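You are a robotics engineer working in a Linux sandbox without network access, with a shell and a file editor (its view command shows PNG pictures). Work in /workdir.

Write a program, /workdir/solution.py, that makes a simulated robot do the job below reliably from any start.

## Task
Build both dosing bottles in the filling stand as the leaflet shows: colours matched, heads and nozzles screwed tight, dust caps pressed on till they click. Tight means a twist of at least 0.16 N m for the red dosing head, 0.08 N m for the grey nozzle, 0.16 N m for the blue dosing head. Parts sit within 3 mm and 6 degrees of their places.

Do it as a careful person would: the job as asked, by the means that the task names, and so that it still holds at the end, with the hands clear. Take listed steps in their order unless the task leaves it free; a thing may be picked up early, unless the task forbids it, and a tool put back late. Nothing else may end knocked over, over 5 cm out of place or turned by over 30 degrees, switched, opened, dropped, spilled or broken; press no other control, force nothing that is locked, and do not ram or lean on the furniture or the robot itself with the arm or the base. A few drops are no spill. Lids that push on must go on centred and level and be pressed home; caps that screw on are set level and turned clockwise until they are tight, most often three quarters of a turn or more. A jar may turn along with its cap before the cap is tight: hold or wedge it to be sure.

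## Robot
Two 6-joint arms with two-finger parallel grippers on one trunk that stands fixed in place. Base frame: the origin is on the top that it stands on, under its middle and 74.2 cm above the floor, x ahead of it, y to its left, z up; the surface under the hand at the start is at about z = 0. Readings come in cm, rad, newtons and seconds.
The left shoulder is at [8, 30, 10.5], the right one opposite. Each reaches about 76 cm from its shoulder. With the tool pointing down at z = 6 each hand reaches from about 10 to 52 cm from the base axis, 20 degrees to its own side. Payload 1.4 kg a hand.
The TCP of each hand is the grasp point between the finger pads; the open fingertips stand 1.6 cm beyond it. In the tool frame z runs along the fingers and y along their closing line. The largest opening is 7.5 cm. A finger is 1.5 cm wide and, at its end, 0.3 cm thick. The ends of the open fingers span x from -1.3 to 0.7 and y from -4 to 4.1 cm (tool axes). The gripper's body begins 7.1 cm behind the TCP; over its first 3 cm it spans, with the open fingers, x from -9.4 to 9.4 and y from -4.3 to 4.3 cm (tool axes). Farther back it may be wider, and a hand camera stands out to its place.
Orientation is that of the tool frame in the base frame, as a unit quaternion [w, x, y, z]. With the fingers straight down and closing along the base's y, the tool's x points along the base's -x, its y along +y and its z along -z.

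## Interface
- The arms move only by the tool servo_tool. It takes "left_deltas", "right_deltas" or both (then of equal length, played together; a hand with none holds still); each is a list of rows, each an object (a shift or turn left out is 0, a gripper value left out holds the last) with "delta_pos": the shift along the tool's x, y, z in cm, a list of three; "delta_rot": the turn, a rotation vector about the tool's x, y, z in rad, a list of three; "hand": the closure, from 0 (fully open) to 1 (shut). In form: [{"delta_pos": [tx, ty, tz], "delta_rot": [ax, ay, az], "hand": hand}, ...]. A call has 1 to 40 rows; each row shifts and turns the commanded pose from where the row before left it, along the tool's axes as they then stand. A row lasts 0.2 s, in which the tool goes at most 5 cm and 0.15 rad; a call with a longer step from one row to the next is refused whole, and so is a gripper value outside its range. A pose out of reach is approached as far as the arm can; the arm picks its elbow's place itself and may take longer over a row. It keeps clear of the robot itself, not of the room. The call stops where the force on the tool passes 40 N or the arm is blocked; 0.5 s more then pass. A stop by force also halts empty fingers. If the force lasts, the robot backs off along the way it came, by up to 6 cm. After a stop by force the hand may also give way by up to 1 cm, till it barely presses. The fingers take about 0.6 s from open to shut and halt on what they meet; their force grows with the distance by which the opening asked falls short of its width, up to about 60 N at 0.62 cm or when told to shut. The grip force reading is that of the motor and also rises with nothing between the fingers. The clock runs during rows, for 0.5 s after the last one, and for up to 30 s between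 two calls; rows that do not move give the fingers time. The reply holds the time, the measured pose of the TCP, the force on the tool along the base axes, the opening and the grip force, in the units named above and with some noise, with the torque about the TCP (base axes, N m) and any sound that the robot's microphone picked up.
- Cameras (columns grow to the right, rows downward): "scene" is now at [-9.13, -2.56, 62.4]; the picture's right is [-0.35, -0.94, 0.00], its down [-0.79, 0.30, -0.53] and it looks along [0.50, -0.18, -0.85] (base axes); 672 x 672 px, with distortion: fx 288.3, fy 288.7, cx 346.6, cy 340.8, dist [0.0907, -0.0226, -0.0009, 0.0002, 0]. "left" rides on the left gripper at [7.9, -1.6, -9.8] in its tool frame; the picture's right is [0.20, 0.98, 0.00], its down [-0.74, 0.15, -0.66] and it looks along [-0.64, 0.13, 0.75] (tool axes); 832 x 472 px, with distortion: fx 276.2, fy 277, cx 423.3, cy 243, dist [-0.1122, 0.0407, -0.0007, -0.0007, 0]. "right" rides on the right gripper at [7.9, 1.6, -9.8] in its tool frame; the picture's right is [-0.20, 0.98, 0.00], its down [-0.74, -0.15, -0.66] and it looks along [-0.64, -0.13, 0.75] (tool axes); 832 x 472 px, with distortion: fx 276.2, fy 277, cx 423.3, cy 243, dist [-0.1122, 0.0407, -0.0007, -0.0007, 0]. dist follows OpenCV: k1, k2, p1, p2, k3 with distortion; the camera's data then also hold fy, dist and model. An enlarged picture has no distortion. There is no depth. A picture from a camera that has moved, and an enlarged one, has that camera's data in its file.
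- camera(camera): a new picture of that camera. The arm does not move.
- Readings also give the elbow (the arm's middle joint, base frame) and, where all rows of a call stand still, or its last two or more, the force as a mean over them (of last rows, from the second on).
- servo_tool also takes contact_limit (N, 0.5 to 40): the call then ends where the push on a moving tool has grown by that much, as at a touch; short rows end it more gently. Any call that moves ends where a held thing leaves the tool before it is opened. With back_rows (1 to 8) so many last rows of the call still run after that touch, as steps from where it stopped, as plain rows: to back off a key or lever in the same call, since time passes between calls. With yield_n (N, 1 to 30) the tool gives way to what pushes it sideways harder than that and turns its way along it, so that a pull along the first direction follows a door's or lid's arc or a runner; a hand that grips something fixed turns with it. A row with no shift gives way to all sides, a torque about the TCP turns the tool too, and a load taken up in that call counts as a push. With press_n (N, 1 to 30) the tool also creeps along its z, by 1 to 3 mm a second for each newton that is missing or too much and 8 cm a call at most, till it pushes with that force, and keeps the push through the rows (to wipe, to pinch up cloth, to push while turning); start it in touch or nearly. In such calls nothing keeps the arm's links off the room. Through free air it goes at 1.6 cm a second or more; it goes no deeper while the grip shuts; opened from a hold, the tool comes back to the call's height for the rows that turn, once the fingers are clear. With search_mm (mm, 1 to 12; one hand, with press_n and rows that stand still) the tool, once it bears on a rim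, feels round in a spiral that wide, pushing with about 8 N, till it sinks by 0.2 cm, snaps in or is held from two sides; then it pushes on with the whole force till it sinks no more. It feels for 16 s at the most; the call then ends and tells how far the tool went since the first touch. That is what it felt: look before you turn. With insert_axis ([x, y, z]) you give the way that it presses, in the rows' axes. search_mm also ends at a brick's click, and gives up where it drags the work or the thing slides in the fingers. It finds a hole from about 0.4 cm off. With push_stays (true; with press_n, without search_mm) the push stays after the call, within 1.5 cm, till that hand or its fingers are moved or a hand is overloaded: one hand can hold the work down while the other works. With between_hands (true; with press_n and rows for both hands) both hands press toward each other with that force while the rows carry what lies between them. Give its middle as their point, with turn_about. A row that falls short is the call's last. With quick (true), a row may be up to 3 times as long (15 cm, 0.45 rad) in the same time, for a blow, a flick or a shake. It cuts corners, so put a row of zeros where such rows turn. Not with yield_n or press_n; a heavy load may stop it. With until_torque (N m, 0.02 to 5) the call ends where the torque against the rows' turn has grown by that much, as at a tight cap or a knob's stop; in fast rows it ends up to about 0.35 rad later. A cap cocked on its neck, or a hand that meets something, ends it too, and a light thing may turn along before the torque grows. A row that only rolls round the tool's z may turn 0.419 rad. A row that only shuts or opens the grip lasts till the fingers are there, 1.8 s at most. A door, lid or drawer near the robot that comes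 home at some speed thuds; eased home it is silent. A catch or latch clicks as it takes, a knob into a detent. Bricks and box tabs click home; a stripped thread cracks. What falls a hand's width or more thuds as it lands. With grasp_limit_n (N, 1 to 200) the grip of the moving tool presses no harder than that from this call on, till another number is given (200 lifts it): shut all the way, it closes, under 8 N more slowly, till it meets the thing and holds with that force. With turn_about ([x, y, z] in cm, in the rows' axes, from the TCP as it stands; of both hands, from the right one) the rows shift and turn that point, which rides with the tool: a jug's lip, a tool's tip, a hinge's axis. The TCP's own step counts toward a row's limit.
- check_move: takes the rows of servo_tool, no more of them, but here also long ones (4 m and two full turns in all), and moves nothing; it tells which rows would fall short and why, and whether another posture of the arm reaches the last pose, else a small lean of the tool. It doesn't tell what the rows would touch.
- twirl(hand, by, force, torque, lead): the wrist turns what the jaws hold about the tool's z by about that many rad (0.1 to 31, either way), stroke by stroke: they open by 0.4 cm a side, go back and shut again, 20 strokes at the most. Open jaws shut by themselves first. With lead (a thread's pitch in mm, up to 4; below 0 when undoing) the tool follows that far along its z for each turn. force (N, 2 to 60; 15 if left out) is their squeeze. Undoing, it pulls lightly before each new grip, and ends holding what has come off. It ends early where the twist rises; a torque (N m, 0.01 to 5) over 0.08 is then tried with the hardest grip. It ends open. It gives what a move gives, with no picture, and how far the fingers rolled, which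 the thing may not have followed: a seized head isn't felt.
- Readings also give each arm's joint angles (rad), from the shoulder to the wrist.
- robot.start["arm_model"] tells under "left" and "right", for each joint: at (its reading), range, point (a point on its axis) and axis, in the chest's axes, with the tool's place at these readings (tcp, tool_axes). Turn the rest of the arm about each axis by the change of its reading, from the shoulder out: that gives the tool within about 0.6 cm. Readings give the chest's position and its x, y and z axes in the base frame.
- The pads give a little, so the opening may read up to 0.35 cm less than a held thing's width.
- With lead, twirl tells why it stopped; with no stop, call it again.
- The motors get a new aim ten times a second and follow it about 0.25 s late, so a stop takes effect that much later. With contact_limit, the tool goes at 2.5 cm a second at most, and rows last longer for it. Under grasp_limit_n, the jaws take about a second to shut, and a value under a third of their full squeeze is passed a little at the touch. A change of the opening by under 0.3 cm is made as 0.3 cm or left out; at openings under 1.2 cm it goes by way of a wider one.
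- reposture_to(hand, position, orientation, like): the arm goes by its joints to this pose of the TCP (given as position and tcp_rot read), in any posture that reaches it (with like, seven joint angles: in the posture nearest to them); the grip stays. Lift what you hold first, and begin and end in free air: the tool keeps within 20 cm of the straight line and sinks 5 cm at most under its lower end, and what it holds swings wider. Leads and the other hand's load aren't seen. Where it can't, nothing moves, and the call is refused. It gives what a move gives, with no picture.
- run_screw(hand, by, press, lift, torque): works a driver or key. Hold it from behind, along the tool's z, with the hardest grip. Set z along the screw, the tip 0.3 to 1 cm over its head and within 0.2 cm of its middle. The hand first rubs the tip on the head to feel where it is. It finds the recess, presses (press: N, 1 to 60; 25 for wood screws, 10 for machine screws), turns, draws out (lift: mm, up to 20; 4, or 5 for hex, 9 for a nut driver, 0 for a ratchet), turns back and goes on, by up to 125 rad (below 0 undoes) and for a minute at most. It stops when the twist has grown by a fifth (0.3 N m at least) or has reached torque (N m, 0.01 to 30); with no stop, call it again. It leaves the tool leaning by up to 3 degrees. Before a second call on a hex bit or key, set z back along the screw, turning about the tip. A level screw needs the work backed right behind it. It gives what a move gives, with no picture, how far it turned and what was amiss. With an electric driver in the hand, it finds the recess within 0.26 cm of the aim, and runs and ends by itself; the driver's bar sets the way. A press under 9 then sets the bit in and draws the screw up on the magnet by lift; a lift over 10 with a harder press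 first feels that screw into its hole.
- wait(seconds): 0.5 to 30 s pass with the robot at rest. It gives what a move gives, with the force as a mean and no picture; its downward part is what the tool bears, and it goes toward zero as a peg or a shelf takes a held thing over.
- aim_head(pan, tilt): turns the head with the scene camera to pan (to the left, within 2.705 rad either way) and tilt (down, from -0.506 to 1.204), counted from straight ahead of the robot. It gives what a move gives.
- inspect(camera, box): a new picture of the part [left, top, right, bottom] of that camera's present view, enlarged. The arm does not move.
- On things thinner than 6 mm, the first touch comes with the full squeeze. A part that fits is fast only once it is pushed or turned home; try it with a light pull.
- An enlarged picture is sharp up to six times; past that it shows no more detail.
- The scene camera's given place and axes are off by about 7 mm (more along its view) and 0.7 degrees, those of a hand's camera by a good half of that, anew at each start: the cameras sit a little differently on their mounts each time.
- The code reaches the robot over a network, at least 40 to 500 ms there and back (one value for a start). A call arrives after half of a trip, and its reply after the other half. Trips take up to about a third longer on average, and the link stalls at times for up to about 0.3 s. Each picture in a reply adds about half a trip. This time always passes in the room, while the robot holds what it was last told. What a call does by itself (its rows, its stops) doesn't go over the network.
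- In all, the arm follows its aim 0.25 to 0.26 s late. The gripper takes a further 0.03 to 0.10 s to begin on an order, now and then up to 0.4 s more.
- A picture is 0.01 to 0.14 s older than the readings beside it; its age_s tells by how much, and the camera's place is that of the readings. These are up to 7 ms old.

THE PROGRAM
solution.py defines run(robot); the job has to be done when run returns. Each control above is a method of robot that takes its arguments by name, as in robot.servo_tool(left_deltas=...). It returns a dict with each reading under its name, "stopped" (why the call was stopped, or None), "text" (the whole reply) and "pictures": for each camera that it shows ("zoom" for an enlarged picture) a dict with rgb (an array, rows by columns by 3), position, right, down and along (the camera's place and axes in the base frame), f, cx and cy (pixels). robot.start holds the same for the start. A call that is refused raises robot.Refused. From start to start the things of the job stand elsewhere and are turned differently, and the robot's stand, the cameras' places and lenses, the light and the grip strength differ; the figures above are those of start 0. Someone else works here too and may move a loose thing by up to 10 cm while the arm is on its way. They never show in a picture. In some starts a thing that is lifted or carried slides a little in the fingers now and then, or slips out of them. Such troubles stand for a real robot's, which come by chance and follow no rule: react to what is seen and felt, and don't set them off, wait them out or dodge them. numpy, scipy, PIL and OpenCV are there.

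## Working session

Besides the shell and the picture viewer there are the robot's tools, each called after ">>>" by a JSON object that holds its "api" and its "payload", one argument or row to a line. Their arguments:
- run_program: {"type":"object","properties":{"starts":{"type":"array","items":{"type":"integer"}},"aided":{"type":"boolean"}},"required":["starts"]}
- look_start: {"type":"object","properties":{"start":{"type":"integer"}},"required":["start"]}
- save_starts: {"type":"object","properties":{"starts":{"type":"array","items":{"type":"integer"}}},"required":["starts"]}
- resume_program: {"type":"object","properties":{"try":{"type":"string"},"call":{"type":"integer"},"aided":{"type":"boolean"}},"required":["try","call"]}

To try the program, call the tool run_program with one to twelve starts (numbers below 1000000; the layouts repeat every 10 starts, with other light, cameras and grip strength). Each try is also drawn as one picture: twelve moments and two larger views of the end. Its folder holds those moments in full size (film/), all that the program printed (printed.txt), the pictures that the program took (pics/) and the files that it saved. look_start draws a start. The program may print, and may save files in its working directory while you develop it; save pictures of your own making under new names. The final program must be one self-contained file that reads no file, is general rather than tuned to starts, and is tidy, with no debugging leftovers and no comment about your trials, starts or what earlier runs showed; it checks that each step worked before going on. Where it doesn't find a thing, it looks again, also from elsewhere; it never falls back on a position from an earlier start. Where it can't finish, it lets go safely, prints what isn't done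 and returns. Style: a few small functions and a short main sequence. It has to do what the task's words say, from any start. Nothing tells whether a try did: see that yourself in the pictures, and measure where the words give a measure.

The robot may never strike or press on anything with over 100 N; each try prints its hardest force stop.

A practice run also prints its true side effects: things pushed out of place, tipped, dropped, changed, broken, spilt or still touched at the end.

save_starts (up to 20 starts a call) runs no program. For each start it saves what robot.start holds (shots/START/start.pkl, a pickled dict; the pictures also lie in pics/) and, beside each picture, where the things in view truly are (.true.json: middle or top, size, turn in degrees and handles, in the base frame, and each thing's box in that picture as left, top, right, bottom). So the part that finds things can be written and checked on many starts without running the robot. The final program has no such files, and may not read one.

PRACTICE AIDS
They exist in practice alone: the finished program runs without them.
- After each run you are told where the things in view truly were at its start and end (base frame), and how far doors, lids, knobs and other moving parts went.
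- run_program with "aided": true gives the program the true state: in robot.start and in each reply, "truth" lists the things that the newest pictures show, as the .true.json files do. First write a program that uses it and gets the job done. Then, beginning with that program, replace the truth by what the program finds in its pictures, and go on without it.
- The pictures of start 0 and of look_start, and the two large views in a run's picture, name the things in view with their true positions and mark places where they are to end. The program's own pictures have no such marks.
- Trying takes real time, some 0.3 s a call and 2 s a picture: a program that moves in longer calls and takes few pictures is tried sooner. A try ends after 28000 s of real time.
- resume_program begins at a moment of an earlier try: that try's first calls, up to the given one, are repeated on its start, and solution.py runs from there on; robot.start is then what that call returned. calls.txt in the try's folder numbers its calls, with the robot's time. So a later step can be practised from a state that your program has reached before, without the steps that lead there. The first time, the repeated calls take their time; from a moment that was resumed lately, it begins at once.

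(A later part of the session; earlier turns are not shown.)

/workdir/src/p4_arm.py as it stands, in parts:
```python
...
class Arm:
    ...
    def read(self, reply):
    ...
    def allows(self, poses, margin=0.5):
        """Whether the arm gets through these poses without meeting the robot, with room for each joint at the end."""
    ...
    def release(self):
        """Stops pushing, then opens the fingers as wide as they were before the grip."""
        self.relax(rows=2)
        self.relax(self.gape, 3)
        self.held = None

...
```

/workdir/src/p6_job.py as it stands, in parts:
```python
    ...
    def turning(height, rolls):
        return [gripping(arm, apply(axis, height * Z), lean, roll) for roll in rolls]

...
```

```bash
cd /workdir && wc -l src/p*.py && cat src/p6_job.py
```

```text
  115 src/p1_geometry.py
  165 src/p2_shapes.py
  217 src/p3_vision.py
  285 src/p4_arm.py
  225 src/p5_bench.py
  274 src/p6_job.py
 1281 total


# ---------------------------------------------------------------- handling the parts

LEANS = 0.18, 0, 0.32, 0.45, 0.55, -0.12
ROLLS = np.arange(-1.5, 1.6, 0.125)
MARGINS = 1.0, 0.6, 0.3, 0.05
FIRM, SLIPPED = (0.06, 0.02, 0.08, 0.005, 0.009, 0), (0.3, 0.03, 0.5, 0.01, 0.15, 0)
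NUDGES = [(0, 0), (0, 0), (0.12, 0), (-0.12, 0), (0, 0.1), (0, -0.1), (0.24, 0), (-0.24, 0)]
TORQUES = {"head": 0.16, "nozzle": 0.08}


def clearance(kind):
    """The opening with which the fingers pass a part."""
    return min(PARTS[kind].width + 2.4, OPEN)


def holds(arm, kind):
    return abs(arm.opening - PARTS[kind].width) < 0.3


def gripping(arm, point, lean, roll):
    """The hand's pose with its pads at a point."""
    return arm.facing(point, roll) @ pointing(lean) @ shift(-PAD)


def choose_grip(bench, arm, colour, kind, rolls):
    """The lean and roll with which the hand gets at a loose part."""
    point = bench.loose[colour, kind].place + PARTS[kind].grip * Z
    others = bench.obstacles(but=[(colour, kind)])
    for margin, lean, roll in product(MARGINS, LEANS, rolls):
        grasp = gripping(arm, point, lean, roll)
        if arm.tips(grasp) == 0 and arm.lack(grasp, others, margin, [clearance(kind)]) <= 0:
            if arm.allows([shift(8 * Z) @ grasp, grasp], margin):
                return lean, roll
    raise Trouble(f"the hand cannot get at the {kind}")


def sight(bench, arm, colour, kind, wide, reach):
    """Measures where a loose part is; it has to be within reach of where it was last seen."""
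    thing = bench.loose[colour, kind]
    for score, pose in search(wide, arm.camera(), thing.shape, thing.place, reach, step=0.1)[:1]:
        seen = Thing(thing.shape, shift(pose[:3, 3]), (0.2, 0.2, 0.02, 0.005, 0.005, 0))
        zoom = arm.zoom(wide, girth(seen.pose, seen.shape.radius, 0, seen.shape.height))
        if score > 0.15 and arm.look_at([seen], wide, zoom):
            bench.loose[colour, kind] = seen
            return
    raise Trouble(f"the {kind} is not where it was")


def check_neighbours(bench, arm, colour, place, wide):
    """Makes sure that no part has been moved near a place since the kit was last surveyed."""
    for kind in PARTS:
        if (colour, kind) in bench.loose:
            shape = bench.loose[colour, kind].shape
            if likeliest(shape, [(wide, arm.camera())], place, 7, bench.obstacles())[1] > 0.34:
                raise Trouble(f"the {kind} has been moved")


def pick(bench, arm, colour, kind, rolls, wary):
    """Takes a loose part, looking at it from above and once more between the fingers."""
    if (colour, kind) not in bench.loose:
        raise Trouble(f"the {kind} was not found")
    part = PARTS[kind]
    lean, roll = choose_grip(bench, arm, colour, kind, rolls)

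    def grasp(above=0):
        return gripping(arm, bench.loose[colour, kind].place + (part.grip + above) * Z, lean, roll)

    arm.travel(arm.over(grasp(), bench.obstacles(stray=3), 1.7), bench.obstacles(stray=10), clearance(kind))
    wide = arm.picture()
    sight(bench, arm, colour, kind, wide, 1.5)
    if wary:
        check_neighbours(bench, arm, colour, bench.loose[colour, kind].place, wide)
    arm.move(grasp(max(arm.hand()[2, 3] - grasp()[2, 3] - 1, 2)), 0.6)
    arm.move(grasp(0.5), 0.6, learn=True)
    sight(bench, arm, colour, kind, arm.picture(), 1.0)
    arm.move(grasp(), 0.25)
    if arm.hand()[2, 3] > grasp(0.5)[2, 3]:
        raise Trouble(f"the fingers do not get down beside the {kind}")
    arm.settle(apply(grasp(), PAD), within=0.07)
    arm.grip(part.squeeze)
    if not holds(arm, kind):
        raise Trouble(f"the {kind} was missed")
    arm.taken_from = arm.facing(bench.loose.pop((colour, kind)).place, roll)
    pose = inv(arm.hand()) @ arm.taken_from
    pose[1, 3] = 0
    arm.held, arm.clicked = Thing(lathe(colour, (kind, 0)), pose, held=True, pivot=part.grip), False
    arm.move(shift(2.5 * Z) @ arm.hand(), 0.5)


def look_at_stack(bench, arm, colour, kind):
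    """Measures how the part lies in the hand and where the stack is; gives the stack's pose."""
    if not holds(arm, kind):
        arm.held = None
        raise Trouble(f"the {kind} has slipped out")
    stack, wide, held = bench.stack(colour), arm.picture(), arm.held
    region = girth(arm.hand() @ held.pose, held.shape.radius, 0, held.shape.height)
    zoom = arm.zoom(wide, np.vstack([region, girth(stack.pose, 2, PARTS[kind].enters - 1.5)]))
    fits = []
    for held.spread in (FIRM, SLIPPED):
        fits.append(arm.fit([held, stack, *bench.around(colour)], wide, zoom))
    fit = fits[bool(fits[1].matches[0] > fits[0].matches[0] + 0.06)]
    if fit.matches[0] < 0.3 or fit.matches[1 if bench.built[colour] else 2] < 0.3:
        raise Trouble(f"the {kind} or its place cannot be made out")
    fit.accept()
    return stack.pose


def insert(bench, arm, colour, kind, rolls):
    """Carries the held part over its stack and lowers it till it rests; where it catches, tries beside."""
    part, axis = PARTS[kind], bench.pocket(colour)

    def holding(height, roll):
        return arm.facing(apply(axis, height * Z), roll) @ inv(arm.held.pose)

    top = max(bench.stack(colour).shape.height + 1.3, Stand.TOP + 2.5)
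    for margin, roll in product(MARGINS, sorted(rolls, key=lambda roll: arm.tips(holding(part.enters, roll)))):
        if (arm.lack(holding(part.rests, roll), bench.obstacles(but=[colour])[3:], margin) <= 0
                and arm.allows([holding(top, roll), holding(part.rests, roll)], margin)):
            break
    else:
        raise Trouble(f"the hand cannot bring the {kind} to its place")
    arm.travel(holding(top, roll), bench.obstacles(stray=10))
    for out, aside in NUDGES:
        arm.get_in_step(anyway=True)
        axis = look_at_stack(bench, arm, colour, kind)
        arm.glide(line(arm.hand(), holding(top - 0.7, roll), 0.4)
                  + line(holding(top - 0.7, roll), holding(part.enters + 0.4, roll), 0.4), learn=True)
        axis = look_at_stack(bench, arm, colour, kind)
        axis = shift(arm.facing(axis[:3, 3], roll)[:3, :2] @ [out, aside]) @ axis
        foot = arm.held.place
        arm.settle(apply(axis, part.enters * Z) - 0.33 * arm.dip_way(foot)[0], foot, height=0.15)
        arm.dip(foot, apply(arm.hand(), foot)[2] - part.enters + 0.55)
        if apply(arm.hand(), foot)[2] < part.enters - 0.25:
            arm.move(holding(part.rests - 0.25, roll), 0.3)
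            if apply(arm.hand(), foot)[2] < part.rests + 0.3:
                return
        arm.move(holding(top, roll), 0.5)
    raise Trouble(f"the {kind} does not go into its place")


def screw(bench, arm, colour, kind):
    """Turns a part clockwise, stroke by stroke, till the twist is well over the torque asked for.

    The bottle turns along in its pocket unless it is pressed down, so the press grows with the twist.
    """
    part, axis = PARTS[kind], bench.stack(colour).pose
    height, idle, press, tight = part.rests + part.grip, [0.05, 0.05], 9, 0

    def turning(height, rolls):
        return [gripping(arm, apply(axis, height * Z), lean, roll) for roll in rolls]

    for span, lean in product((1.5, 1.0, 0.6), (0, 0.1, 0.2)):
        poses = turning(height + 0.3, np.linspace(span, -span, 5))
        if max(map(arm.tips, poses)) == 0 and arm.allows(poses):
            break
    arm.release()
    arm.move(turning(height, [arm.roll()])[0], 0.6)
    for _ in range(int(15 / span)):
        arm.get_in_step(anyway=True)
        arm.glide(turning(height, [*np.arange(arm.roll(), span, 0.125), span]))
        arm.settle(apply(axis, height * Z), within=0.07, height=0.15)
        arm.grip(part.squeeze)
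        if not holds(arm, kind):
            raise Trouble(f"the {kind} is not where it was put")
        for rolls in np.array_split(np.arange(span, -span, -0.1) - 0.1, round(span * 2.5)):
            arm.glide(turning(apply(arm.hand(), PAD)[2], rolls), press=press)
            twist_gain = arm.moment[2] - np.median(idle)
            if twist_gain < 0.07:
                idle.append(arm.moment[2])
            elif twist_gain < TORQUES[kind] + 0.07:
                press = min(press + 4, 21)
            else:
                tight += 1
            if tight == 2:
                return arm.release()
        arm.release()
        height = max(height - 0.15 * span * (part.rests - part.home), part.home + part.grip)
    raise Trouble(f"the {kind} does not get tight")


def press_on(bench, arm, colour):
    """Presses the cap down, harder and harder till it clicks, and lets go; if need be grips it first."""
    part = PARTS["cap"]
    if not arm.held:
        point = apply(bench.stack(colour).pose, (part.rests + part.grip) * Z)
        arm.move(gripping(arm, point, LEANS[0], 0), 0.4)
        arm.settle(point, within=0.07, height=0.15)
        arm.grip(part.squeeze)
    with suppress(Trouble):
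        for force in range(8, 33, 3):
            if holds(arm, "cap") and not arm.clicked:
                arm.glide([arm.hand()] * 2, press=force)
    arm.release()
    if not arm.clicked:
        raise Trouble("the cap does not click")


def is_seated(bench, arm, colour, kind, height, roll=0):
    """Opens, raises and rolls the hand, and checks in a picture that a part sits upright at a height of its stack."""
    stack, shape = bench.stack(colour), lathe(colour, (kind, 0))
    seat = stack.pose @ shift(height * Z)
    top = max(seat[2, 3] + shape.height, stack.shape.height)
    arm.release()
    arm.move(arm.over(arm.hand() @ turn(roll * Z), [(stack.place, 2, top)], 0.6), 0.6)
    wide = arm.picture()
    zoom = arm.zoom(wide, girth(seat, 2, -1, shape.height))
    fit = arm.fit([Thing(shape, seat, (0.08, 0.08, 0.3, 0.03, 0.03, 0)), stack, *bench.around(colour)], wide, zoom)
    change = fit.change(0)
    return fit.matches[0] > 0.3 and abs(change[:3]).max() < 0.4 and norm(change[3:]) < 0.12


def free_hand(bench, arm):
    """Puts a part that is still held back where it came from, and raises the open hand."""
    if arm.held and arm.opening > 0.2:
        back = arm.taken_from @ inv(arm.held.pose)
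        arm.travel(shift(2 * Z) @ back, bench.obstacles())
        arm.settle(apply(arm.taken_from, 2 * Z), arm.held.place)
        arm.move(back, 0.3)
    arm.release()
    arm.move(arm.over(arm.hand(), bench.obstacles(stray=10)), 0.6)


def put_on(bench, arm, colour, kind):
    """Brings a part to its place; after a mishap it looks round again and tries with the hand turned otherwise."""
    for attempt, liking in enumerate((0, 0, 0, 0.8, -0.8, 1.5)):
        rolls = sorted(ROLLS, key=lambda roll: abs(roll - liking))
        try:
            pick(bench, arm, colour, kind, rolls, wary=attempt < 2)
            return insert(bench, arm, colour, kind, rolls)
        except Trouble as trouble:
            print(f"{colour} bottle: {trouble}")
            lost_over_stack = not arm.held and norm((arm.hand() - bench.pocket(colour))[:2, 3]) < 2
            if lost_over_stack and is_seated(bench, arm, colour, kind, PARTS[kind].rests):
                return None
            free_hand(bench, arm)
            follow_stand(bench, arm)
            survey(bench, arm, colour, bench.trays[colour])
    raise Trouble(f"the {kind} could not be put on")


def fasten(bench, arm, colour, kind):
    """Makes the part that has just been put on fast, in the way of its kind, and checks how it sits."""
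    for roll in (0, 0.5, -1):
        with suppress(Trouble):
            if kind in TORQUES:
                screw(bench, arm, colour, kind)
            elif kind == "cap" and not arm.clicked:
                press_on(bench, arm, colour)
            if is_seated(bench, arm, colour, kind, PARTS[kind].home, roll):
                return
    raise Trouble(f"the {kind} does not sit as it should")


def run(robot):
    arms = [Arm(robot, side) for side in ("right", "left")]
    bench, steps = Bench(), list(product(PARTS, Stand.POCKETS))
    try:
        set_up(bench, arms)
        while steps:
            kind, colour = steps[0]
            put_on(bench, bench.workers[colour], colour, kind)
            fasten(bench, bench.workers[colour], colour, kind)
            bench.note_built(colour, kind)
            steps.pop(0)
            if len(bench.crew) > 1:
                park(bench.workers[colour], bench.obstacles(stray=10))
    except (Trouble, robot.Refused) as trouble:
        print(f"Stopped: {trouble}. Not done:", ", ".join(f"{colour} {kind}" for kind, colour in steps))
    for arm in bench.crew:
        with suppress(Trouble, robot.Refused):
            free_hand(bench, arm)
            park(arm, bench.obstacles(stray=10))
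```

```bash
cd /workdir && cat src/p4_arm.py
```

```text
# ---------------------------------------------------------------- the arms

# What makes an arm's true pose differ from its readings: joint offsets and play, the place of its foot,
# of its camera and of its fingers, and a small rest that changes from one standpoint to the next.
OFFSETS, PLAY, FOOT, MOUNT, FINGERS, REST = (slice(a, a + n) for a, n in
                                             ((0, 6), (6, 6), (12, 6), (18, 6), (24, 3), (27, 6)))
ERROR_SPREAD = np.repeat([0.035, 0.002, 2.0, 0.6, 0.012, 0.06, 0.35, 0.008, 0.15, 0.03, 0.0012],
                         [6, 6, 2, 1, 2, 1, 3, 3, 3, 3, 3])
STIFFNESS = np.array([80, 80, 80, 10, 10, 10])  # N m per rad
FRICTION = np.array([0.0075, -0.0025, 0.0145, 0.0135, 0.0133, 0.015])  # how far a joint trails its command
SAG = np.array([0, 0, -0.0035, 0.0025, 0, 0])  # how far its command lies off when it is at ease
SHOULDER_ONLY = np.eye(6)[1]
OPEN = 7.5
PAD = np.array([-0.05, 0, 1.2])  # the point between the fingertips with which they grip
FINGER_POINTS = np.array([(0.5, 0.3, 1.6), (-0.6, 0, 1.6), (-1.9, 0, 0.1), (-2.9, 0, -1.5), (-4.5, 0, -3.4),
                          (-6, 0, -5.3), (0.5, 0.8, -1.2), (0.5, 1.6, -3.3), (0.5, 2.4, -5.3)])
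BODY_POINTS = np.array(list(product(np.linspace(-9.4, 10.6, 11), np.linspace(-4.3, 4.3, 5), [-7.1])))


def pointing(lean):
    """The hand pointing down, leaning forward about its closing line."""
    return turn((np.pi - lean) * Y)


class Arm:
    """One arm with its camera. Its poses are true ones, as far as the calibration has got."""

    def __init__(self, robot, side):
        self.robot, self.side = robot, side
        self.foot = shift(np.multiply(robot.start["arm_model"][side]["point"][0], [1, 1, 0]))
        self.error, self.doubt = np.zeros(len(ERROR_SPREAD)), np.diag(ERROR_SPREAD ** 2)
        self.sag, self.slack = SAG, np.zeros(6)
        self.q, self.clicked, self.in_step, self.gape = None, False, False, OPEN
        self.held = self.taken_from = None
        self.read(robot.start)
        self.command = self.q
        view = robot.start["pictures"][side]
        camera = shift(view["position"])
        camera[:3, :3] = Rotation.from_matrix(np.c_[view["right"], view["down"], view["along"]]).as_matrix()
        self.mount = inv(self.foot @ forward(self.q)) @ camera

    def read(self, reply):
        position, quaternion, self.force, self.moment, self.opening = (
            reply[f"{self.side}_{name}"] for name in ("position", "tcp_rot", "force", "moment", "opening"))
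        pose = shift(position)
        pose[:3, :3] = Rotation.from_quat(np.roll(quaternion, -1)).as_matrix()
        q = inverse(inv(self.foot) @ pose)
        if self.q is not None:
            self.slack = np.clip(self.slack - (q - self.q) / 0.003, -1, 1)
        self.q = q
        self.clicked |= any(sound in str(reply.get("heard")) for sound in ("snap", "click"))

    # --- true poses

    def flange(self, error, q):
        q = q + error[OFFSETS] + error[PLAY] * self.slack
        return self.foot @ twist(error[FOOT]) @ forward(q) @ twist(error[REST])

    def camera(self, error=None, q=None):
        error = self.error if error is None else error
        return self.flange(error, self.q if q is None else q) @ self.mount @ twist(error[MOUNT])

    def hand(self, q=None):
        return self.flange(self.error, self.q if q is None else q) @ shift(self.error[FINGERS])

    @property
    def base(self):
        return self.foot @ twist(self.error[FOOT])

    def polar(self, point):
        x, y, _ = point - self.base[:3, 3]
        return np.hypot(x, y), np.arctan2(y, x)

    def facing(self, point, roll=0):
        """An upright frame at a point, with x away from the arm's foot but for the roll."""
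        return shift(point) @ turn((self.polar(point)[1] + roll) * Z)

    def roll(self):
        """The hand's present roll, in the sense of `facing`."""
        closing = (inv(self.facing(self.hand()[:3, 3])) @ self.hand())[:2, 1]
        return np.arctan2(-closing[0], closing[1])

    def solve(self, pose):
        """Joint angles for a hand's pose, and how far the hand has to tip outward to get there."""
        pivot = (pose @ self.held.pose if self.held else pose)[:3, 3]
        frame, tail = self.facing(pivot), inv(twist(self.error[REST]) @ shift(self.error[FINGERS]))
        for tip in np.arange(0, 1, 0.015):
            q = inverse(inv(self.base) @ frame @ turn(-tip * Y) @ inv(frame) @ pose @ tail) - self.error[OFFSETS]
            if q[3] < HIGH[3] - 0.035 and q[2] > 0.5:
                if np.all((q > LOW) & (q < HIGH)):
                    return q, tip
                break
        raise Trouble(f"the {self.side} arm does not reach {pose[:3, 3].round()}")

    def tips(self, pose):
        """How far the hand has to tip outward for a pose; infinite if that does not help."""
        try:
            return self.solve(pose)[1]
        except Trouble:
            return np.inf

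    # --- motion

    def rows(self, commands, longest=4.5, widest=0.14):
        """The tool's rows that lead through these joint commands."""
        rows, last = [], self.command
        for command in commands:
            step = untwist(inv(forward(last)) @ forward(command))
            count = int(max(norm(step[:3]) / longest, norm(step[3:]) / widest)) + 1
            poses = [forward(q) for q in np.linspace(last, command, count + 1)]
            steps = [untwist(inv(a) @ b).tolist() for a, b in zip(poses, poses[1:])]
            rows += [{"delta_pos": step[:3], "delta_rot": step[3:]} for step in steps]
            last = command
        return rows

    def send(self, commands, opening=None, **limits):
        commands = np.clip(commands, LOW + 0.002, HIGH - 0.002)
        rows = self.rows(commands)
        if opening is not None:
            rows = [dict(row, hand=1 - opening / OPEN) for row in rows]
            self.gape = opening or self.gape
        self.command = commands[-1]
        for first in range(0, len(rows), 40):
            reply = self.robot.servo_tool(**{f"{self.side}_deltas": rows[first:first + 40]}, **limits)
            self.read(reply)
            if reply["stopped"] or any("out of reach" in key for key in reply):
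                self.command, self.in_step = self.q, False
                self.held = None if "left the tool" in str(reply["stopped"]) else self.held
                raise Trouble(f"the {self.side} arm stopped short ({reply['stopped'] or 'out of reach'})")

    def get_in_step(self, anyway=False):
        """Gives the arm an absolute aim: a stop leaves its commanded pose unknown, and relative rows drift."""
        if anyway or not self.in_step:
            command = np.clip(self.lead(self.q), LOW + 0.002, HIGH - 0.002)
            pose = self.foot @ forward(command)
            quaternion = np.roll(Rotation.from_matrix(pose[:3, :3]).as_quat(), 1)
            with suppress(self.robot.Refused):
                self.read(self.robot.reposture_to(hand=self.side, position=pose[:3, 3].tolist(),
                                                  orientation=quaternion.tolist()))
                self.command, self.in_step = command, True

    def allows(self, poses, margin=0.5):
        """Whether the arm gets through these poses without meeting the robot, with room for each joint at the end."""
        if max(map(self.tips, poses)) == np.inf:
            return False
        self.get_in_step()
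        path = [self.solve(pose)[0] for pose in poses]
        last = self.lead(path[-1], np.sign(path[-1] - path[-2]))
        path += list(last + 0.03 * margin * np.vstack([np.eye(6), -np.eye(6)]))
        rows = self.rows(np.clip(path, LOW + 0.002, HIGH - 0.002), 30, 1)
        return not any("fall short" in key for key in self.robot.check_move(**{f"{self.side}_deltas": rows}))

    def pressing(self, q, force):
        """The change of command with which the soft joints push straight down."""
        return -force * jacobian(forward, q)[2] / 100 / STIFFNESS

    def lead(self, q, way=0):
        """The command that brings the joints to q when they come this way; the shoulder's lag grows with its load."""
        load = norm((forward(q) @ shift(-TCP - WRIST * Z))[:2, 3]) - SHOULDER[0]
        return q + self.sag + FRICTION * way + load * SHOULDER_ONLY * (0.00068 * way - 0.00018)

    def glide(self, poses, opening=None, press=0, learn=False):
        """Follows poses, leading each joint by its friction; in free air it can learn the joints' sag."""
        self.get_in_step()
        commands, start, last, way = [], self.q, self.q, np.zeros(6)
        for q in [self.solve(pose)[0] for pose in poses]:
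            moves = abs(q - last) > 0.003
            way, last = np.where(moves, np.sign(q - last), way), np.where(moves, q, last)
            commands.append(self.lead(q, way) + self.error[PLAY] * way + self.pressing(q, press))
        self.send(commands + commands[-1:] * 2, opening)
        if learn and abs(self.force[2]) < 3:
            miss = np.clip(self.command - self.lead(self.q, way), -0.01, 0.01)
            self.sag = self.sag + 0.12 * miss * ((self.q - start) * way > 0.02)

    def move(self, goal, step=1.0, **options):
        self.glide(line(self.hand(), goal, step), **options)

    def relax(self, opening=None, rows=1, **limits):
        """Sets each command amid its joint's friction, so that the hand pushes on nothing."""
        self.get_in_step()
        self.send([self.lead(self.q)] * rows, opening, **limits)

    def grip(self, force):
        self.relax(0, 7, grasp_limit_n=force)

    def release(self):
        """Stops pushing, then opens the fingers as wide as they were before the grip."""
        self.relax(rows=2)
        self.relax(self.gape, 3)
        self.held = None

    def settle(self, goal, point=PAD, within=0.04, height=0.12):
        """Inches a point of the hand to a goal, with the two wrist joints and for the height the shoulder."""
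        extra = np.zeros((3, 6))
        for attempt in range(20):
            miss, start = goal - apply(self.hand(), point), self.q
            leeway = max(1, attempt / 8)
            joints = [3, 4] if abs(miss[2]) < height * leeway else [3, 4, 1]
            if norm(miss[:2]) < within * leeway and len(joints) == 2 or norm(self.force) > 12:
                break
            slopes = jacobian(lambda q: self.hand(q) @ shift(point), start)[:len(joints), joints]
            step = np.zeros(6)
            step[joints] = np.linalg.solve(slopes, miss[:len(joints)])
            step[joints] *= abs(step[joints]) * norm(slopes, axis=0) > 0.6 * within
            way = np.sign(step).astype(int)
            self.send([self.lead(start + step, way) + way * extra[way, range(6)]] * 2)
            short = (start + step - self.q) * way
            extra[way, range(6)] += 0.5 * np.clip(short, -0.008, 0.008) + 0.001 * (abs(self.q - start) < 0.0015)
        self.relax()

    def dip_way(self, point):
        """Where a point of the hand goes for each cm that the shoulder alone lowers it, and the shoulder's turn."""
        slope = jacobian(lambda q: self.hand(q) @ shift(point), self.q)[:3, 1]
        return slope / -slope[2], 1 / -slope[2]

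    def dip(self, point, depth):
        """Lowers a point of the hand with the shoulder alone, so that no other joint's friction sets it off."""
        turns = np.linspace(0, depth * self.dip_way(point)[1], 4)[1:]
        self.send([self.lead(self.q + angle * SHOULDER_ONLY, SHOULDER_ONLY) for angle in turns])

    # --- ways through the room; an obstacle is an upright cylinder: place, radius and top

    def lack(self, pose, obstacles, margin, openings=(1, 4, OPEN)):
        """How much higher the hand, with what it holds, must be to clear the obstacles."""
        points = [BODY_POINTS]
        if self.held:
            points.append(girth(self.held.pose, self.held.shape.radius, 0))
            openings = [self.opening]
        points += [(FINGER_POINTS + opening / 2 * Y) * [1, side, 1] for opening in openings for side in (1, -1)]
        points = apply(pose, np.vstack(points))
        return max([top + margin - points[norm((points - place)[:, :2], axis=1) < radius + margin, 2].min(initial=99)
                    for place, radius, top in obstacles], default=-99)

    def route(self, goal, obstacles):
        """Poses from here to a goal: up, out from the shoulder, round over all obstacles, in and down."""
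        ends = self.hand(), goal
        raised = [shift(max(11 - end[2, 3], 0) * Z) @ end for end in ends]
        outer = [shift(max(16 - self.polar(end[:3, 3])[0], 0) * self.facing(end[:3, 3])[:3, 0]) @ end
                 for end in raised]
        first, last = (self.solve(end)[0] for end in outer)
        count = int(max(abs(last - first) * [14, 14, 10, 8, 8, 8])) + 2
        poses = raised[:1] + line(raised[0], outer[0], 2) + [self.hand(q) for q in np.linspace(first, last, count)]
        poses += line(outer[1], raised[1], 2)
        places = np.array([pose[:3, 3] for pose in poses])
        margin = 1.3 + (0.15 * self.held.shape.height if self.held else 0)  # what is held may slide down
        heights = places[:, 2] + [max(self.lack(pose, obstacles, margin), 0) for pose in poses]
        apart = norm(places[:, None, :2] - places[:, :2], axis=2)
        heights = (heights - np.maximum(apart - 2, 0)).max(axis=1)
        poses = [shift((height - pose[2, 3]) * Z) @ pose for pose, height in zip(poses, heights)]
        return line(ends[0], poses[0], 1.5) + poses + line(poses[-1], goal, 1.0)

    def travel(self, goal, obstacles, opening=None):
        self.get_in_step(anyway=True)
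        self.glide(self.route(goal, obstacles), opening)

    def over(self, pose, obstacles, margin=1.3):
        """The pose, raised as far as it takes to clear the obstacles."""
        return shift(max(self.lack(pose, obstacles, margin), 0) * Z) @ pose

    # --- camera

    def picture(self):
        return Picture(self.robot.camera(camera=self.side)["pictures"][self.side])

    def zoom(self, wide, points):
        """An enlarged picture of the region round these points."""
        pixels = wide.project(apply(inv(self.camera()), points))
        half = np.maximum(np.ptp(pixels, axis=0) / 2 + 14, wide.size / 9)
        half = np.minimum((half / wide.size).max(), 0.35) * wide.size
        middle = np.clip((pixels.min(0) + pixels.max(0)) / 2, half, wide.size - half)
        box = np.r_[middle - half, middle + half].astype(int).tolist()
        return Picture(self.robot.inspect(camera=self.side, box=box)["pictures"]["zoom"])

    def fit(self, things, *pictures):
        """Fits things, and the fingers beside them, to pictures from the present standpoint."""
        self.doubt[REST], self.doubt[:, REST], self.error[REST] = 0, 0, 0
        self.doubt[REST, REST] = np.diag(ERROR_SPREAD[REST] ** 2)
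        return Fit(self, things + [Thing(Fingers(self.opening), np.eye(4), held=True)], *pictures)

    def look_at(self, things, *pictures):
        """Fits things and, if the first of them matches the pictures, takes the result over."""
        fit = self.fit(things, *pictures)
        if fit.matches[0] > 0.35:
            fit.accept()
        return fit.matches[0] > 0.35
```

```bash
cd /workdir && cat src/p5_bench.py; cat src/mk.sh; cat src/debug.py; cat src/fault.py
```

```text
# ---------------------------------------------------------------- finding things

# The parts in the leaflet's order. Heights in the stand at which a part's foot enters, comes to rest and
# is home; the height over its foot at which it is gripped, the squeeze, and the opening that results.
Part = namedtuple("Part", "enters rests home grip squeeze width")
PARTS = {
    "bottle": Part(2.8, 0.8, 0.8, 3.4, 55, 3.87),
    "guide": Part(10.0, 9.0, 9.0, 1.95, 30, 1.27),
    "pin": Part(11.2, 8.6, 8.6, 3.3, 25, 1.07),
    "head": Part(10.3, 9.4, 8.8, 1.0, 45, 3.47),
    "collar": Part(12.7, 10.85, 10.85, 0.65, 25, 3.82),
    "nozzle": Part(14.2, 13.5, 13.0, 0.7, 40, 2.14),
    "cap": Part(12.7, 11.8, 11.7, 1.4, 40, 3.1),
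}
TRAY = 0.4
UNSURVEYED = [(np.zeros(3), np.inf, 9.8)]


class Bench:
    """What is known of the stand, the loose parts and the two stacks, and which arm builds which colour."""

    def __init__(self):
        self.stand = Thing(Stand(), np.eye(4))
        self.loose, self.trays, self.workers = {}, {}, {}
        self.built = {colour: [] for colour in Stand.POCKETS}

    @property
    def crew(self):
        return list(dict.fromkeys(self.workers.values()))

    def note_built(self, colour, kind):
        self.built[colour].append(kind)
        if kind == "pin":
            self.loose[colour, "holder"] = Thing(lathe(colour, ("holder", 0)), self.workers[colour].taken_from)

    def pocket(self, colour):
        return self.stand.pose @ shift(Stand.POCKETS[colour] * X)

    def stack(self, colour):
        shape = lathe(colour, *[(kind, PARTS[kind].home) for kind in self.built[colour]] or [("nothing", 0)])
        return Thing(shape, self.pocket(colour), (0.07, 0.07, 0.02, 0.008, 0.008, 0))

    def around(self, colour):
        return [self.stand] + [self.stack(other) for other in self.built if other != colour]

    def obstacles(self, but=(), stray=0):
        """All but the given things, with the loose ones widened by how far they may have been moved."""
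        found = [(apply(self.stand.pose, x * X), 5, Stand.TOP) for x in (-6.5, 0, 6.5)]
        for colour in self.built:
            if colour not in but:
                found.append((self.stack(colour).place, 2, self.stack(colour).shape.height))
        return found + [(thing.place, thing.shape.radius + stray, thing.place[2] + thing.shape.height)
                        for key, thing in self.loose.items() if key not in but]


def outward(arm, radius, angle, height, lean):
    """A pose over the table, in polar coordinates round the arm's foot."""
    return arm.base @ turn(angle * Z) @ shift([radius, 0, height]) @ pointing(lean)


def park(arm, obstacles):
    """Takes an arm out to its side, with the elbow clear of the other arm's way."""
    arm.travel(arm.over(outward(arm, 30, 1.3 * np.sign(arm.foot[1, 3]), 15, 0.15), obstacles), obstacles)


def view(arm, point, distance, lean, roll, obstacles):
    """A picture taken with the fingers aimed at a point; None if the arm cannot get there."""
    goal = arm.over(arm.facing(point, roll) @ pointing(lean) @ shift(-distance * Z), obstacles)
    with suppress(Trouble):
        if arm.allows([shift(1.5 * Z) @ goal, goal]):
            arm.travel(shift(1.5 * Z) @ goal, obstacles, OPEN)
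            arm.move(goal, learn=True)
            return arm.picture()
    return None


def sweep(arm, stops, height, lean):
    """Pictures of all the table before an arm, each with the joint angles at which it was taken."""
    views = []
    for angle in np.linspace(1.3, -1.3, stops) * np.sign(arm.foot[1, 3]):
        arm.travel(outward(arm, 15, angle, height, lean), UNSURVEYED, OPEN)
        views.append((arm.picture(), arm.q))
    return views


def stand_candidates(picture, camera, centre, reach):
    return search(picture, camera, Stand(), centre * [1, 1, 0], reach, ANY_YAW, 0.45)


def find_stand(arm, views):
    """The stand's pose as the arm's readings have it, seen first in a sweep and then from right above; or None."""
    found = [hit for picture, q in views
             for hit in stand_candidates(picture, arm.camera(q=q), arm.hand(q)[:3, 3], 32)]
    for _, pose in sorted(found, key=lambda hit: -hit[0])[:3]:
        for roll in (0, 0.9, -0.9):
            picture = view(arm, pose[:3, 3], 16, 0.1, roll, UNSURVEYED)
            for score, closer in stand_candidates(picture, arm.camera(), pose[:3, 3], 6) if picture else ():
                if score > 0.35:
                    return closer
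    return None


def follow_stand(bench, arm):
    """Looks whether the stand is still in its place, and finds it anew if it is not."""
    for roll in (0, 0.9, -0.9):
        picture = view(arm, bench.stand.place, 20, 0.35, roll, bench.obstacles(stray=10))
        if not picture:
            continue
        if arm.fit([bench.stand, *map(bench.stack, bench.built)], picture).matches[0] > 0.45:
            return
        for _, pose in stand_candidates(picture, arm.camera(), bench.stand.place, 12):
            fit = arm.fit([Thing(Stand(), pose, (0.4, 0.4, 0, 0, 0, 0.06))], picture)
            if fit.matches[0] > 0.45:
                bench.stand.pose = fit.pose(0, fit.state)
                return


def calibrate(bench, arm, seen):
    """Learns an arm's errors from many views of the stand, which it has just seen at this pose."""
    arm.error[FOOT] = untwist(inv(arm.foot) @ bench.stand.pose @ inv(seen) @ arm.foot)
    arm.look_at([bench.stand], arm.picture())
    good = 0
    for aside, distance, lean, roll in ((0, 15, 0.15, 0), (-5, 13, 0, 0.9), (0, 13, 0, 1.6), (0, 15, 0.3, 1.2),
                                        (0, 19, 0.45, 0), (0, 15, 0.3, -1.2), (0, 13, 0, -1.6), (5, 13, 0, -0.9),
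                                        (13, 17, 0.1, 0), (-13, 17, 0.1, 0), (0, 13, -0.15, 0)):
        point = apply(arm.facing(bench.stand.place, roll), aside * Y)
        picture = view(arm, point, distance, lean, roll, UNSURVEYED)
        good += bool(picture and arm.look_at([bench.stand], picture))
    if good < 5:
        raise Trouble(f"the {arm.side} arm could not be calibrated")


def loose_shape(colour, kind):
    return lathe(colour, ("holder", 0), ("pin", 0)) if kind == "pin" else lathe(colour, (kind, 0))


def likeliest(shape, views, centre, reach, taken):
    """The place near a centre, off the places taken, at which the views agree best on a shape, and its score."""
    found = [(score, pose[:3, 3]) for picture, camera in views
             for score, pose in search(picture, camera, shape, centre * [1, 1, 0] + TRAY * Z, reach)
             if all(norm((pose[:3, 3] - place)[:2]) > radius + 0.5 for place, radius, _ in taken)]
    if not found:
        return centre, 0
    scores, places = map(np.array, zip(*found))
    support = (norm(places[:, None] - places, axis=2) < 1.2) * scores ** 2
    best = support[support.sum(1).argmax()]
    return best @ places / best.sum(), np.sqrt(best.sum())


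def identify(bench, colour, views, centre):
    """Places a kit's loose parts anew, the most distinct ones first; gives the score of the least certain."""
    kinds = [kind for kind in ("bottle", "head", "cap", "guide", "collar", "pin", "nozzle")
             if kind not in bench.built[colour]]
    for kind in kinds:
        bench.loose.pop((colour, kind), None)
    scores = []
    for kind in kinds:
        shape = loose_shape(colour, kind)
        place, score = likeliest(shape, views, centre, 15 + 2 * len(views), bench.obstacles())
        scores.append(score)
        if score > 0.265:
            bench.loose[colour, kind] = Thing(shape, shift(place))
    return min(scores)


def survey(bench, arm, colour, centre):
    """Looks round a place from several sides, till all loose parts of one colour's kit are made out clearly."""
    obstacles = bench.obstacles(stray=10) + ([] if bench.built[colour] else UNSURVEYED)
    views = []
    for out, aside, roll in ((0, 0, 0), (0, 0, 1.2), (0, 0, -1.2), (0, 0, 0), (-6, 7, 0), (-6, -7, 0),
                             (5, -9, 0.6), (5, 9, -0.6)):
        picture = view(arm, apply(arm.facing(centre), np.array([out, aside, 0])), 13, 0.1, roll, obstacles)
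        if not picture:
            continue
        views.append((picture, arm.camera()))
        score = identify(bench, colour, views, centre)
        if not bench.built[colour]:
            places = [thing.place for key, thing in bench.loose.items() if key[0] == colour]
            centre = bench.trays[colour] = np.mean(places or [centre], axis=0)
        if len(views) >= 3 and score > 0.23 * np.sqrt(len(views)):
            return


def spot_kit(bench, colour, views):
    """Roughly where a colour's kit lies, by its coloured parts; or None."""
    places = []
    for kind, least in (("head", 0.3), ("cap", 0.5)):
        place, score = likeliest(lathe(colour, (kind, 0)), views, bench.stand.place, 45, bench.obstacles())
        if score > least:
            places.append(place)
    return np.mean(places, axis=0) if places else None


def take_kits(bench, arm, arms, views, seen):
    """Gives an arm the colours whose kit and pocket it reaches best; it is calibrated and surveys them."""
    for colour in [colour for colour in bench.built if colour not in bench.workers]:
        kit = spot_kit(bench, colour, [(picture, arm.camera(q=q)) for picture, q in views])
        if kit is None:
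            continue
        reach = {other: max(other.polar(kit)[0], other.polar(bench.pocket(colour)[:3, 3])[0]) for other in arms}
        if reach[arm] < min(reach.values()) + 4:
            if arm not in bench.crew:
                calibrate(bench, arm, seen)
            bench.workers[colour] = arm
            survey(bench, arm, colour, kit)


def set_up(bench, arms):
    """Lets one arm after the other look for the stand and the parts, if need be twice."""
    for arm in arms:
        arm.move(shift(2 * Z) @ arm.hand())
        park(arm, UNSURVEYED)
    for manner, arm in product([(7, 17, 0.12), (10, 14, 0.3)], arms):
        views = sweep(arm, *manner)
        seen = bench.stand.pose if arm in bench.crew else find_stand(arm, views)
        if seen is not None:
            if not bench.crew:
                bench.stand.pose = seen
            take_kits(bench, arm, arms, views, seen)
        park(arm, UNSURVEYED)
        if len(bench.workers) == len(bench.built):
            return
    raise Trouble("the stand or the parts were not found")
#!/bin/sh
# mk.sh task.py [extra...]  -> solution.py
cd /workdir/src; cat p1_geometry.py p2_shapes.py p3_vision.py p4_arm.py "$@" > ../solution.py; python3 -m py_compile ../solution.py


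# ================= development only =================
import pickle, time, os
np.set_printoptions(precision=3, suppress=True, linewidth=220)
LOG = []; TXT = open('log.txt', 'w', buffering=1)
class Spy:
    def __init__(s, robot): s.r = robot; s.n = 0; s.start = robot.start; s.Refused = robot.Refused; s.truth = {}; s.t = 0; s.last = None; s.note(robot.start)
    def note(s, r):
        s.t = r.get('t', s.t)
        if 'truth' in r: s.last = r['truth']
        for k in r:
            if not (k.startswith(('left_', 'right_', 'chest', 'head', 'truth', 'pictures', 'arm_model')) or k in ('t', 'text', 'stopped', 'taken', 'every row is in reach') or 'of its own' in k or 'allow a turn' in k or 'fall short' in k): print('   !! call', s.n, k, str(r[k])[:200], file=TXT)
        if r.get('stopped'): print('   !! call', s.n, 'stopped', r['stopped'], file=TXT)
    def __getattr__(s, name):
        f = getattr(s.r, name)
        def call(**kw):
            s.n += 1; r = f(**kw); s.note(r)
            for c, p in r.get('pictures', {}).items(): p['file'] = '%03d_%s' % (s.n, c)
            return r
        return call
def say(*a): print('%4d %6.1f' % (SPY.n, SPY.t), *a, file=TXT)
_pinit = Picture.__init__
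def pinit(s, data): _pinit(s, data); s.data = data
Picture.__init__ = pinit
def describe(sh): return ('stand',) if isinstance(sh, Stand) else ('fingers', sh.half * 2) if isinstance(sh, Fingers) else ('lathe', sh.colour, sh.pieces)
def short(sh): d = describe(sh); return d[0] if d[0] != 'lathe' else d[2][-1][0] + ('*' if len(d[2]) > 1 else '')
def armstate(a): return {k: (v.copy() if hasattr(v, 'copy') else v) for k, v in vars(a).items() if k not in ('robot', 'held')}
_finit = Fit.__init__
def finit(s, arm, things, *pics):
    rec = dict(n=SPY.n, arm=armstate(arm), things=[(describe(t.shape), t.pose.copy(), t.spread, t.held, t.pivot) for t in things], pics=[p.data['file'] for p in pics], truth=SPY.last)
    _finit(s, arm, things, *pics); rec.update(state=s.state, matches=s.matches, accepted=False); s.rec = rec; LOG.append(rec)
    d = s.state[len(arm.error):].reshape(-1, 6)
    say('fit', ' | '.join('%s %.2f' % (short(t.shape), m) + (' %s %s' % (x[:3].round(2), np.degrees(x[3:5]).round(1)) if np.any(t.spread) else '') for t, m, x in zip(things, s.matches, d)), 'cam', untwist(inv(arm.camera()) @ arm.camera(s.state)).round(3))
Fit.__init__ = finit
_accept = Fit.accept
def accept(s): s.rec['accepted'] = True; _accept(s)
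Fit.accept = accept
_picture = Arm.picture
def picture(s): p = _picture(s); LOG.append(dict(n=SPY.n, arm=armstate(s), pics=[p.data['file']], truth=SPY.last)); return p
Arm.picture = picture
def truth_near(point, within, frame=None):
    if not SPY.last or frame is None: return ''
    st = [t for t in SPY.last if t['name'] == 'filling stand']
    if st: SPY.stand = shift([*st[0]['centre'][:2], 0]) @ turn(np.radians(st[0]['yaw']) * Z)
    if not hasattr(SPY, 'stand'): return ''
    to = frame @ inv(SPY.stand); out = []
    for t in SPY.last:
        c = apply(to, np.array(t['centre'], float))
        if norm((c - point)[:2]) < within and 'stand' not in t['name']: out.append('%s d%s z%s t%s y%s' % (t['name'].split()[-1], (c - point)[:2].round(2), t['foot_top_z'][0], t['tilt'], t['yaw']))
    return '; '.join(out)
def traced(owner, name, after=None):
    f = owner[name] if isinstance(owner, dict) else getattr(owner, name)
    def g(*a, **k):
        words = [x for x in a if isinstance(x, str)]
        if not after: say('>>', name, *words)
        try: r = f(*a, **k)
        except Trouble as e: say('!! TROUBLE in', name, e); raise
        if after: say('  ', name, after(r, *a, **k))
        return r
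    if isinstance(owner, dict): owner[name] = g
    else: setattr(owner, name, g)
def state(a): return 'tcp %s F %s Mz %.2f open %.2f' % (a.hand()[:3, 3].round(2), np.array(a.force), a.moment[2], a.opening)
G = globals(); BENCH = []
if 'Bench' in G:
    _binit = Bench.__init__
    def binit(s, *a): _binit(s, *a); BENCH.append(s)
    Bench.__init__ = binit
    def near(p, within=2): return truth_near(p, within, BENCH[0].stand.pose) if BENCH else ''
    for n in ('sweep', 'calibrate', 'pick', 'insert', 'screw', 'press_on', 'put_on', 'fasten', 'free_hand', 'park'): traced(G, n)
    traced(G, 'find_stand', lambda r, *a: None if r is None else untwist(r))
    traced(G, 'survey', lambda r, b, a, c, *x: ' '.join('%s %s' % (k[1], t.place[:2].round(1)) for k, t in b.loose.items() if k[0] == c))
    traced(G, 'follow_stand', lambda r, b, a: untwist(b.stand.pose))
    traced(G, 'choose_grip', lambda r, *a: np.array(r))
    traced(G, 'sight', lambda r, b, a, c, k, *x: '%s %s %s | %s' % (r, b.loose[c, k].place.round(2), state(a), near(b.loose[c, k].place)))
    traced(G, 'look_at_stack', lambda r, b, a, c, k: 'held %s foot-axis %s | %s' % (untwist(a.held.pose @ DOWN).round(3), (apply(a.hand(), a.held.place) - r[:3, 3]).round(2), near(r[:3, 3], 2.5)))
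    traced(G, 'is_seated', lambda r, b, a, c, k, *x: '%s | %s' % (r, near(b.pocket(c)[:3, 3], 2.5)))
    traced(Arm, 'settle', lambda r, a, goal, point=PAD, **k: 'miss %s' % (apply(a.hand(), point) - goal).round(2))
    traced(Arm, 'dip', lambda r, a, point, d: 'foot %s %s' % (apply(a.hand(), point).round(2), state(a)))
    traced(Arm, 'grip', lambda r, a, f: state(a))
    traced(Arm, 'glide', lambda r, a, poses, *x, **k: '%s miss %s %s%s' % (k.get('press', ''), (a.hand() - poses[-1])[:3, 3].round(2), state(a), ' foot %.2f' % apply(a.hand(), a.held.place)[2] if a.held else ''))
_run = run
def run(robot):
    global SPY
    SPY = Spy(robot); t0 = time.process_time()
    try: _run(SPY)
    except Trouble as e: say('!! GAVE UP', e); print('gave up', e)
    finally: pickle.dump(LOG, open('log.pkl', 'wb')); say('cpu %.0f' % (time.process_time() - t0))

# ============ fault injection ============
DONE = set()
def once(*key):
    if key in DONE: return False
    DONE.add(key); say('!! INJECT', *key); return True
_fs = find_stand
def find_stand(arm, views): return None if once('no stand') else _fs(arm, views)
_po = put_on
def put_on(bench, arm, colour, kind):
    if (colour, kind) in (('red', 'guide'), ('red', 'nozzle')) and once('stand moved', kind):
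        say('true stand', untwist(bench.stand.pose)); bench.stand.pose = bench.stand.pose @ twist(np.array([3, -2.5, 0, 0, 0, 0.2]) * (1 if kind == 'guide' else -0.6))
    if (colour, kind) == ('blue', 'collar') and once('neighbour'): bench.loose[colour, 'cap'].pose = shift([8, 0, 0]) @ bench.loose[colour, 'cap'].pose
    _po(bench, arm, colour, kind)
_las = look_at_stack
def look_at_stack(bench, arm, colour, kind):
    r = _las(bench, arm, colour, kind)
    if (colour, kind) in (('blue', 'bottle'), ('red', 'pin'), ('blue', 'pin'), ('blue', 'head'), ('red', 'collar'), ('red', 'cap')) and once('put back', colour, kind): raise Trouble('injected')
    return r
_is = is_seated
def is_seated(bench, arm, colour, kind, roll):
    r = _is(bench, arm, colour, kind, roll)
    if (colour, kind) in (('red', 'head'), ('blue', 'nozzle')) and once('unseated', kind): return False
    if (colour, kind) in (('blue', 'guide'), ('blue', 'cap')) and roll > -1: return False
    return r
```

```bash
cd /workdir && python3 - <<'E'
p='src/p6_job.py'; s=open(p).read()
s=s.replace("""    for span, lean in product((1.5, 1.0, 0.6), (0, 0.1, 0.2)):
        poses = turning(height + 0.3, np.linspace(span, -span, 5))
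        if max(map(arm.tips, poses)) == 0 and arm.allows(poses):
            break
    arm.release()
""","""    arm.release()
    for span, lean in product((1.5, 1.0, 0.6), (0, 0.1, 0.2)):
        poses = turning(height + 0.3, np.linspace(span, -span, 5))
        if max(map(arm.tips, poses)) == 0 and arm.allows(poses):
            break
""")
open(p,'w').write(s)
E
diff tmp/src_043/p6_job.py src/p6_job.py; diff tmp/src_043/p4_arm.py src/p4_arm.py; cat src/fault2.py
```

```text
88c88
<     arm.held, arm.heard = Thing(lathe(colour, (kind, 0)), pose, held=True, pivot=part.grip), ""
---
>     arm.held, arm.clicked = Thing(lathe(colour, (kind, 0)), pose, held=True, pivot=part.grip), False
94a95
>         arm.held = None
116c117
<     top = max(bench.stack(colour).shape.height, Stand.TOP) + 1.3
---
>     top = max(bench.stack(colour).shape.height + 1.3, Stand.TOP + 2.5)
152a154
>     arm.release()
181,182c183,190
< def press_on(arm):
<     """Presses the held cap down, harder and harder till it clicks, and lets go."""
---
> def press_on(bench, arm, colour):
>     """Presses the cap down, harder and harder till it clicks, and lets go; if need be grips it first."""
>     part = PARTS["cap"]
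>     if not arm.held:
>         point = apply(bench.stack(colour).pose, (part.rests + part.grip) * Z)
>         arm.move(gripping(arm, point, LEANS[0], 0), 0.4)
>         arm.settle(point, within=0.07, height=0.15)
>         arm.grip(part.squeeze)
185,187c193,194
<             arm.glide([arm.hand()] * 2, press=force)
<             if "snap" in arm.heard or "click" in arm.heard:
<                 return arm.release()
---
>             if holds(arm, "cap") and not arm.clicked:
>                 arm.glide([arm.hand()] * 2, press=force)
189c196,197
<     raise Trouble("the cap does not click")
---
>     if not arm.clicked:
>         raise Trouble("the cap does not click")
192,193c200,201
< def is_seated(bench, arm, colour, kind, roll):
<     """Raises and rolls the hand, and checks in a picture that a part sits where it belongs."""
---
> def is_seated(bench, arm, colour, kind, height, roll=0):
>     """Opens, raises and rolls the hand, and checks in a picture that a part sits upright at a height of its stack."""
195c203
<     seat = stack.pose @ shift(PARTS[kind].home * Z)
---
>     seat = stack.pose @ shift(height * Z)
196a205
>     arm.release()
224a234,236
>             lost_over_stack = not arm.held and norm((arm.hand() - bench.pocket(colour))[:2, 3]) < 2
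>             if lost_over_stack and is_seated(bench, arm, colour, kind, PARTS[kind].rests):
>                 return None
233,234d244
<     if kind == "cap":
<         press_on(arm)
237d246
<             arm.release()
240c249,251
<             if is_seated(bench, arm, colour, kind, roll):
---
>             elif kind == "cap" and not arm.clicked:
>                 press_on(bench, arm, colour)
>             if is_seated(bench, arm, colour, kind, PARTS[kind].home, roll):
247c258
<     bench, steps = None, list(product(PARTS, Stand.POCKETS))
---
>     bench, steps = Bench(), list(product(PARTS, Stand.POCKETS))
249c260
<         bench = set_up(arms)
---
>         set_up(bench, arms)
256c267
<             if len(bench.calibrated) > 1:
---
>             if len(bench.crew) > 1:
260c271
<     for arm in bench.calibrated if bench else ():
---
>     for arm in bench.crew:
33c33
<         self.q, self.heard, self.in_step, self.gape = None, "", False, OPEN
---
>         self.q, self.clicked, self.in_step, self.gape = None, False, False, OPEN
51c51
<         self.heard += str(reply.get("heard", ""))
---
>         self.clicked |= any(sound in str(reply.get("heard")) for sound in ("snap", "click"))
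245c245,246
<         heights = places[:, 2] + [max(self.lack(pose, obstacles, 1.3), 0) for pose in poses]
---
>         margin = 1.3 + (0.15 * self.held.shape.height if self.held else 0)  # what is held may slide down
>         heights = places[:, 2] + [max(self.lack(pose, obstacles, margin), 0) for pose in poses]

Bench.pocket = lambda s, c: s.stand.pose @ shift(-Stand.POCKETS[c] * X)
```

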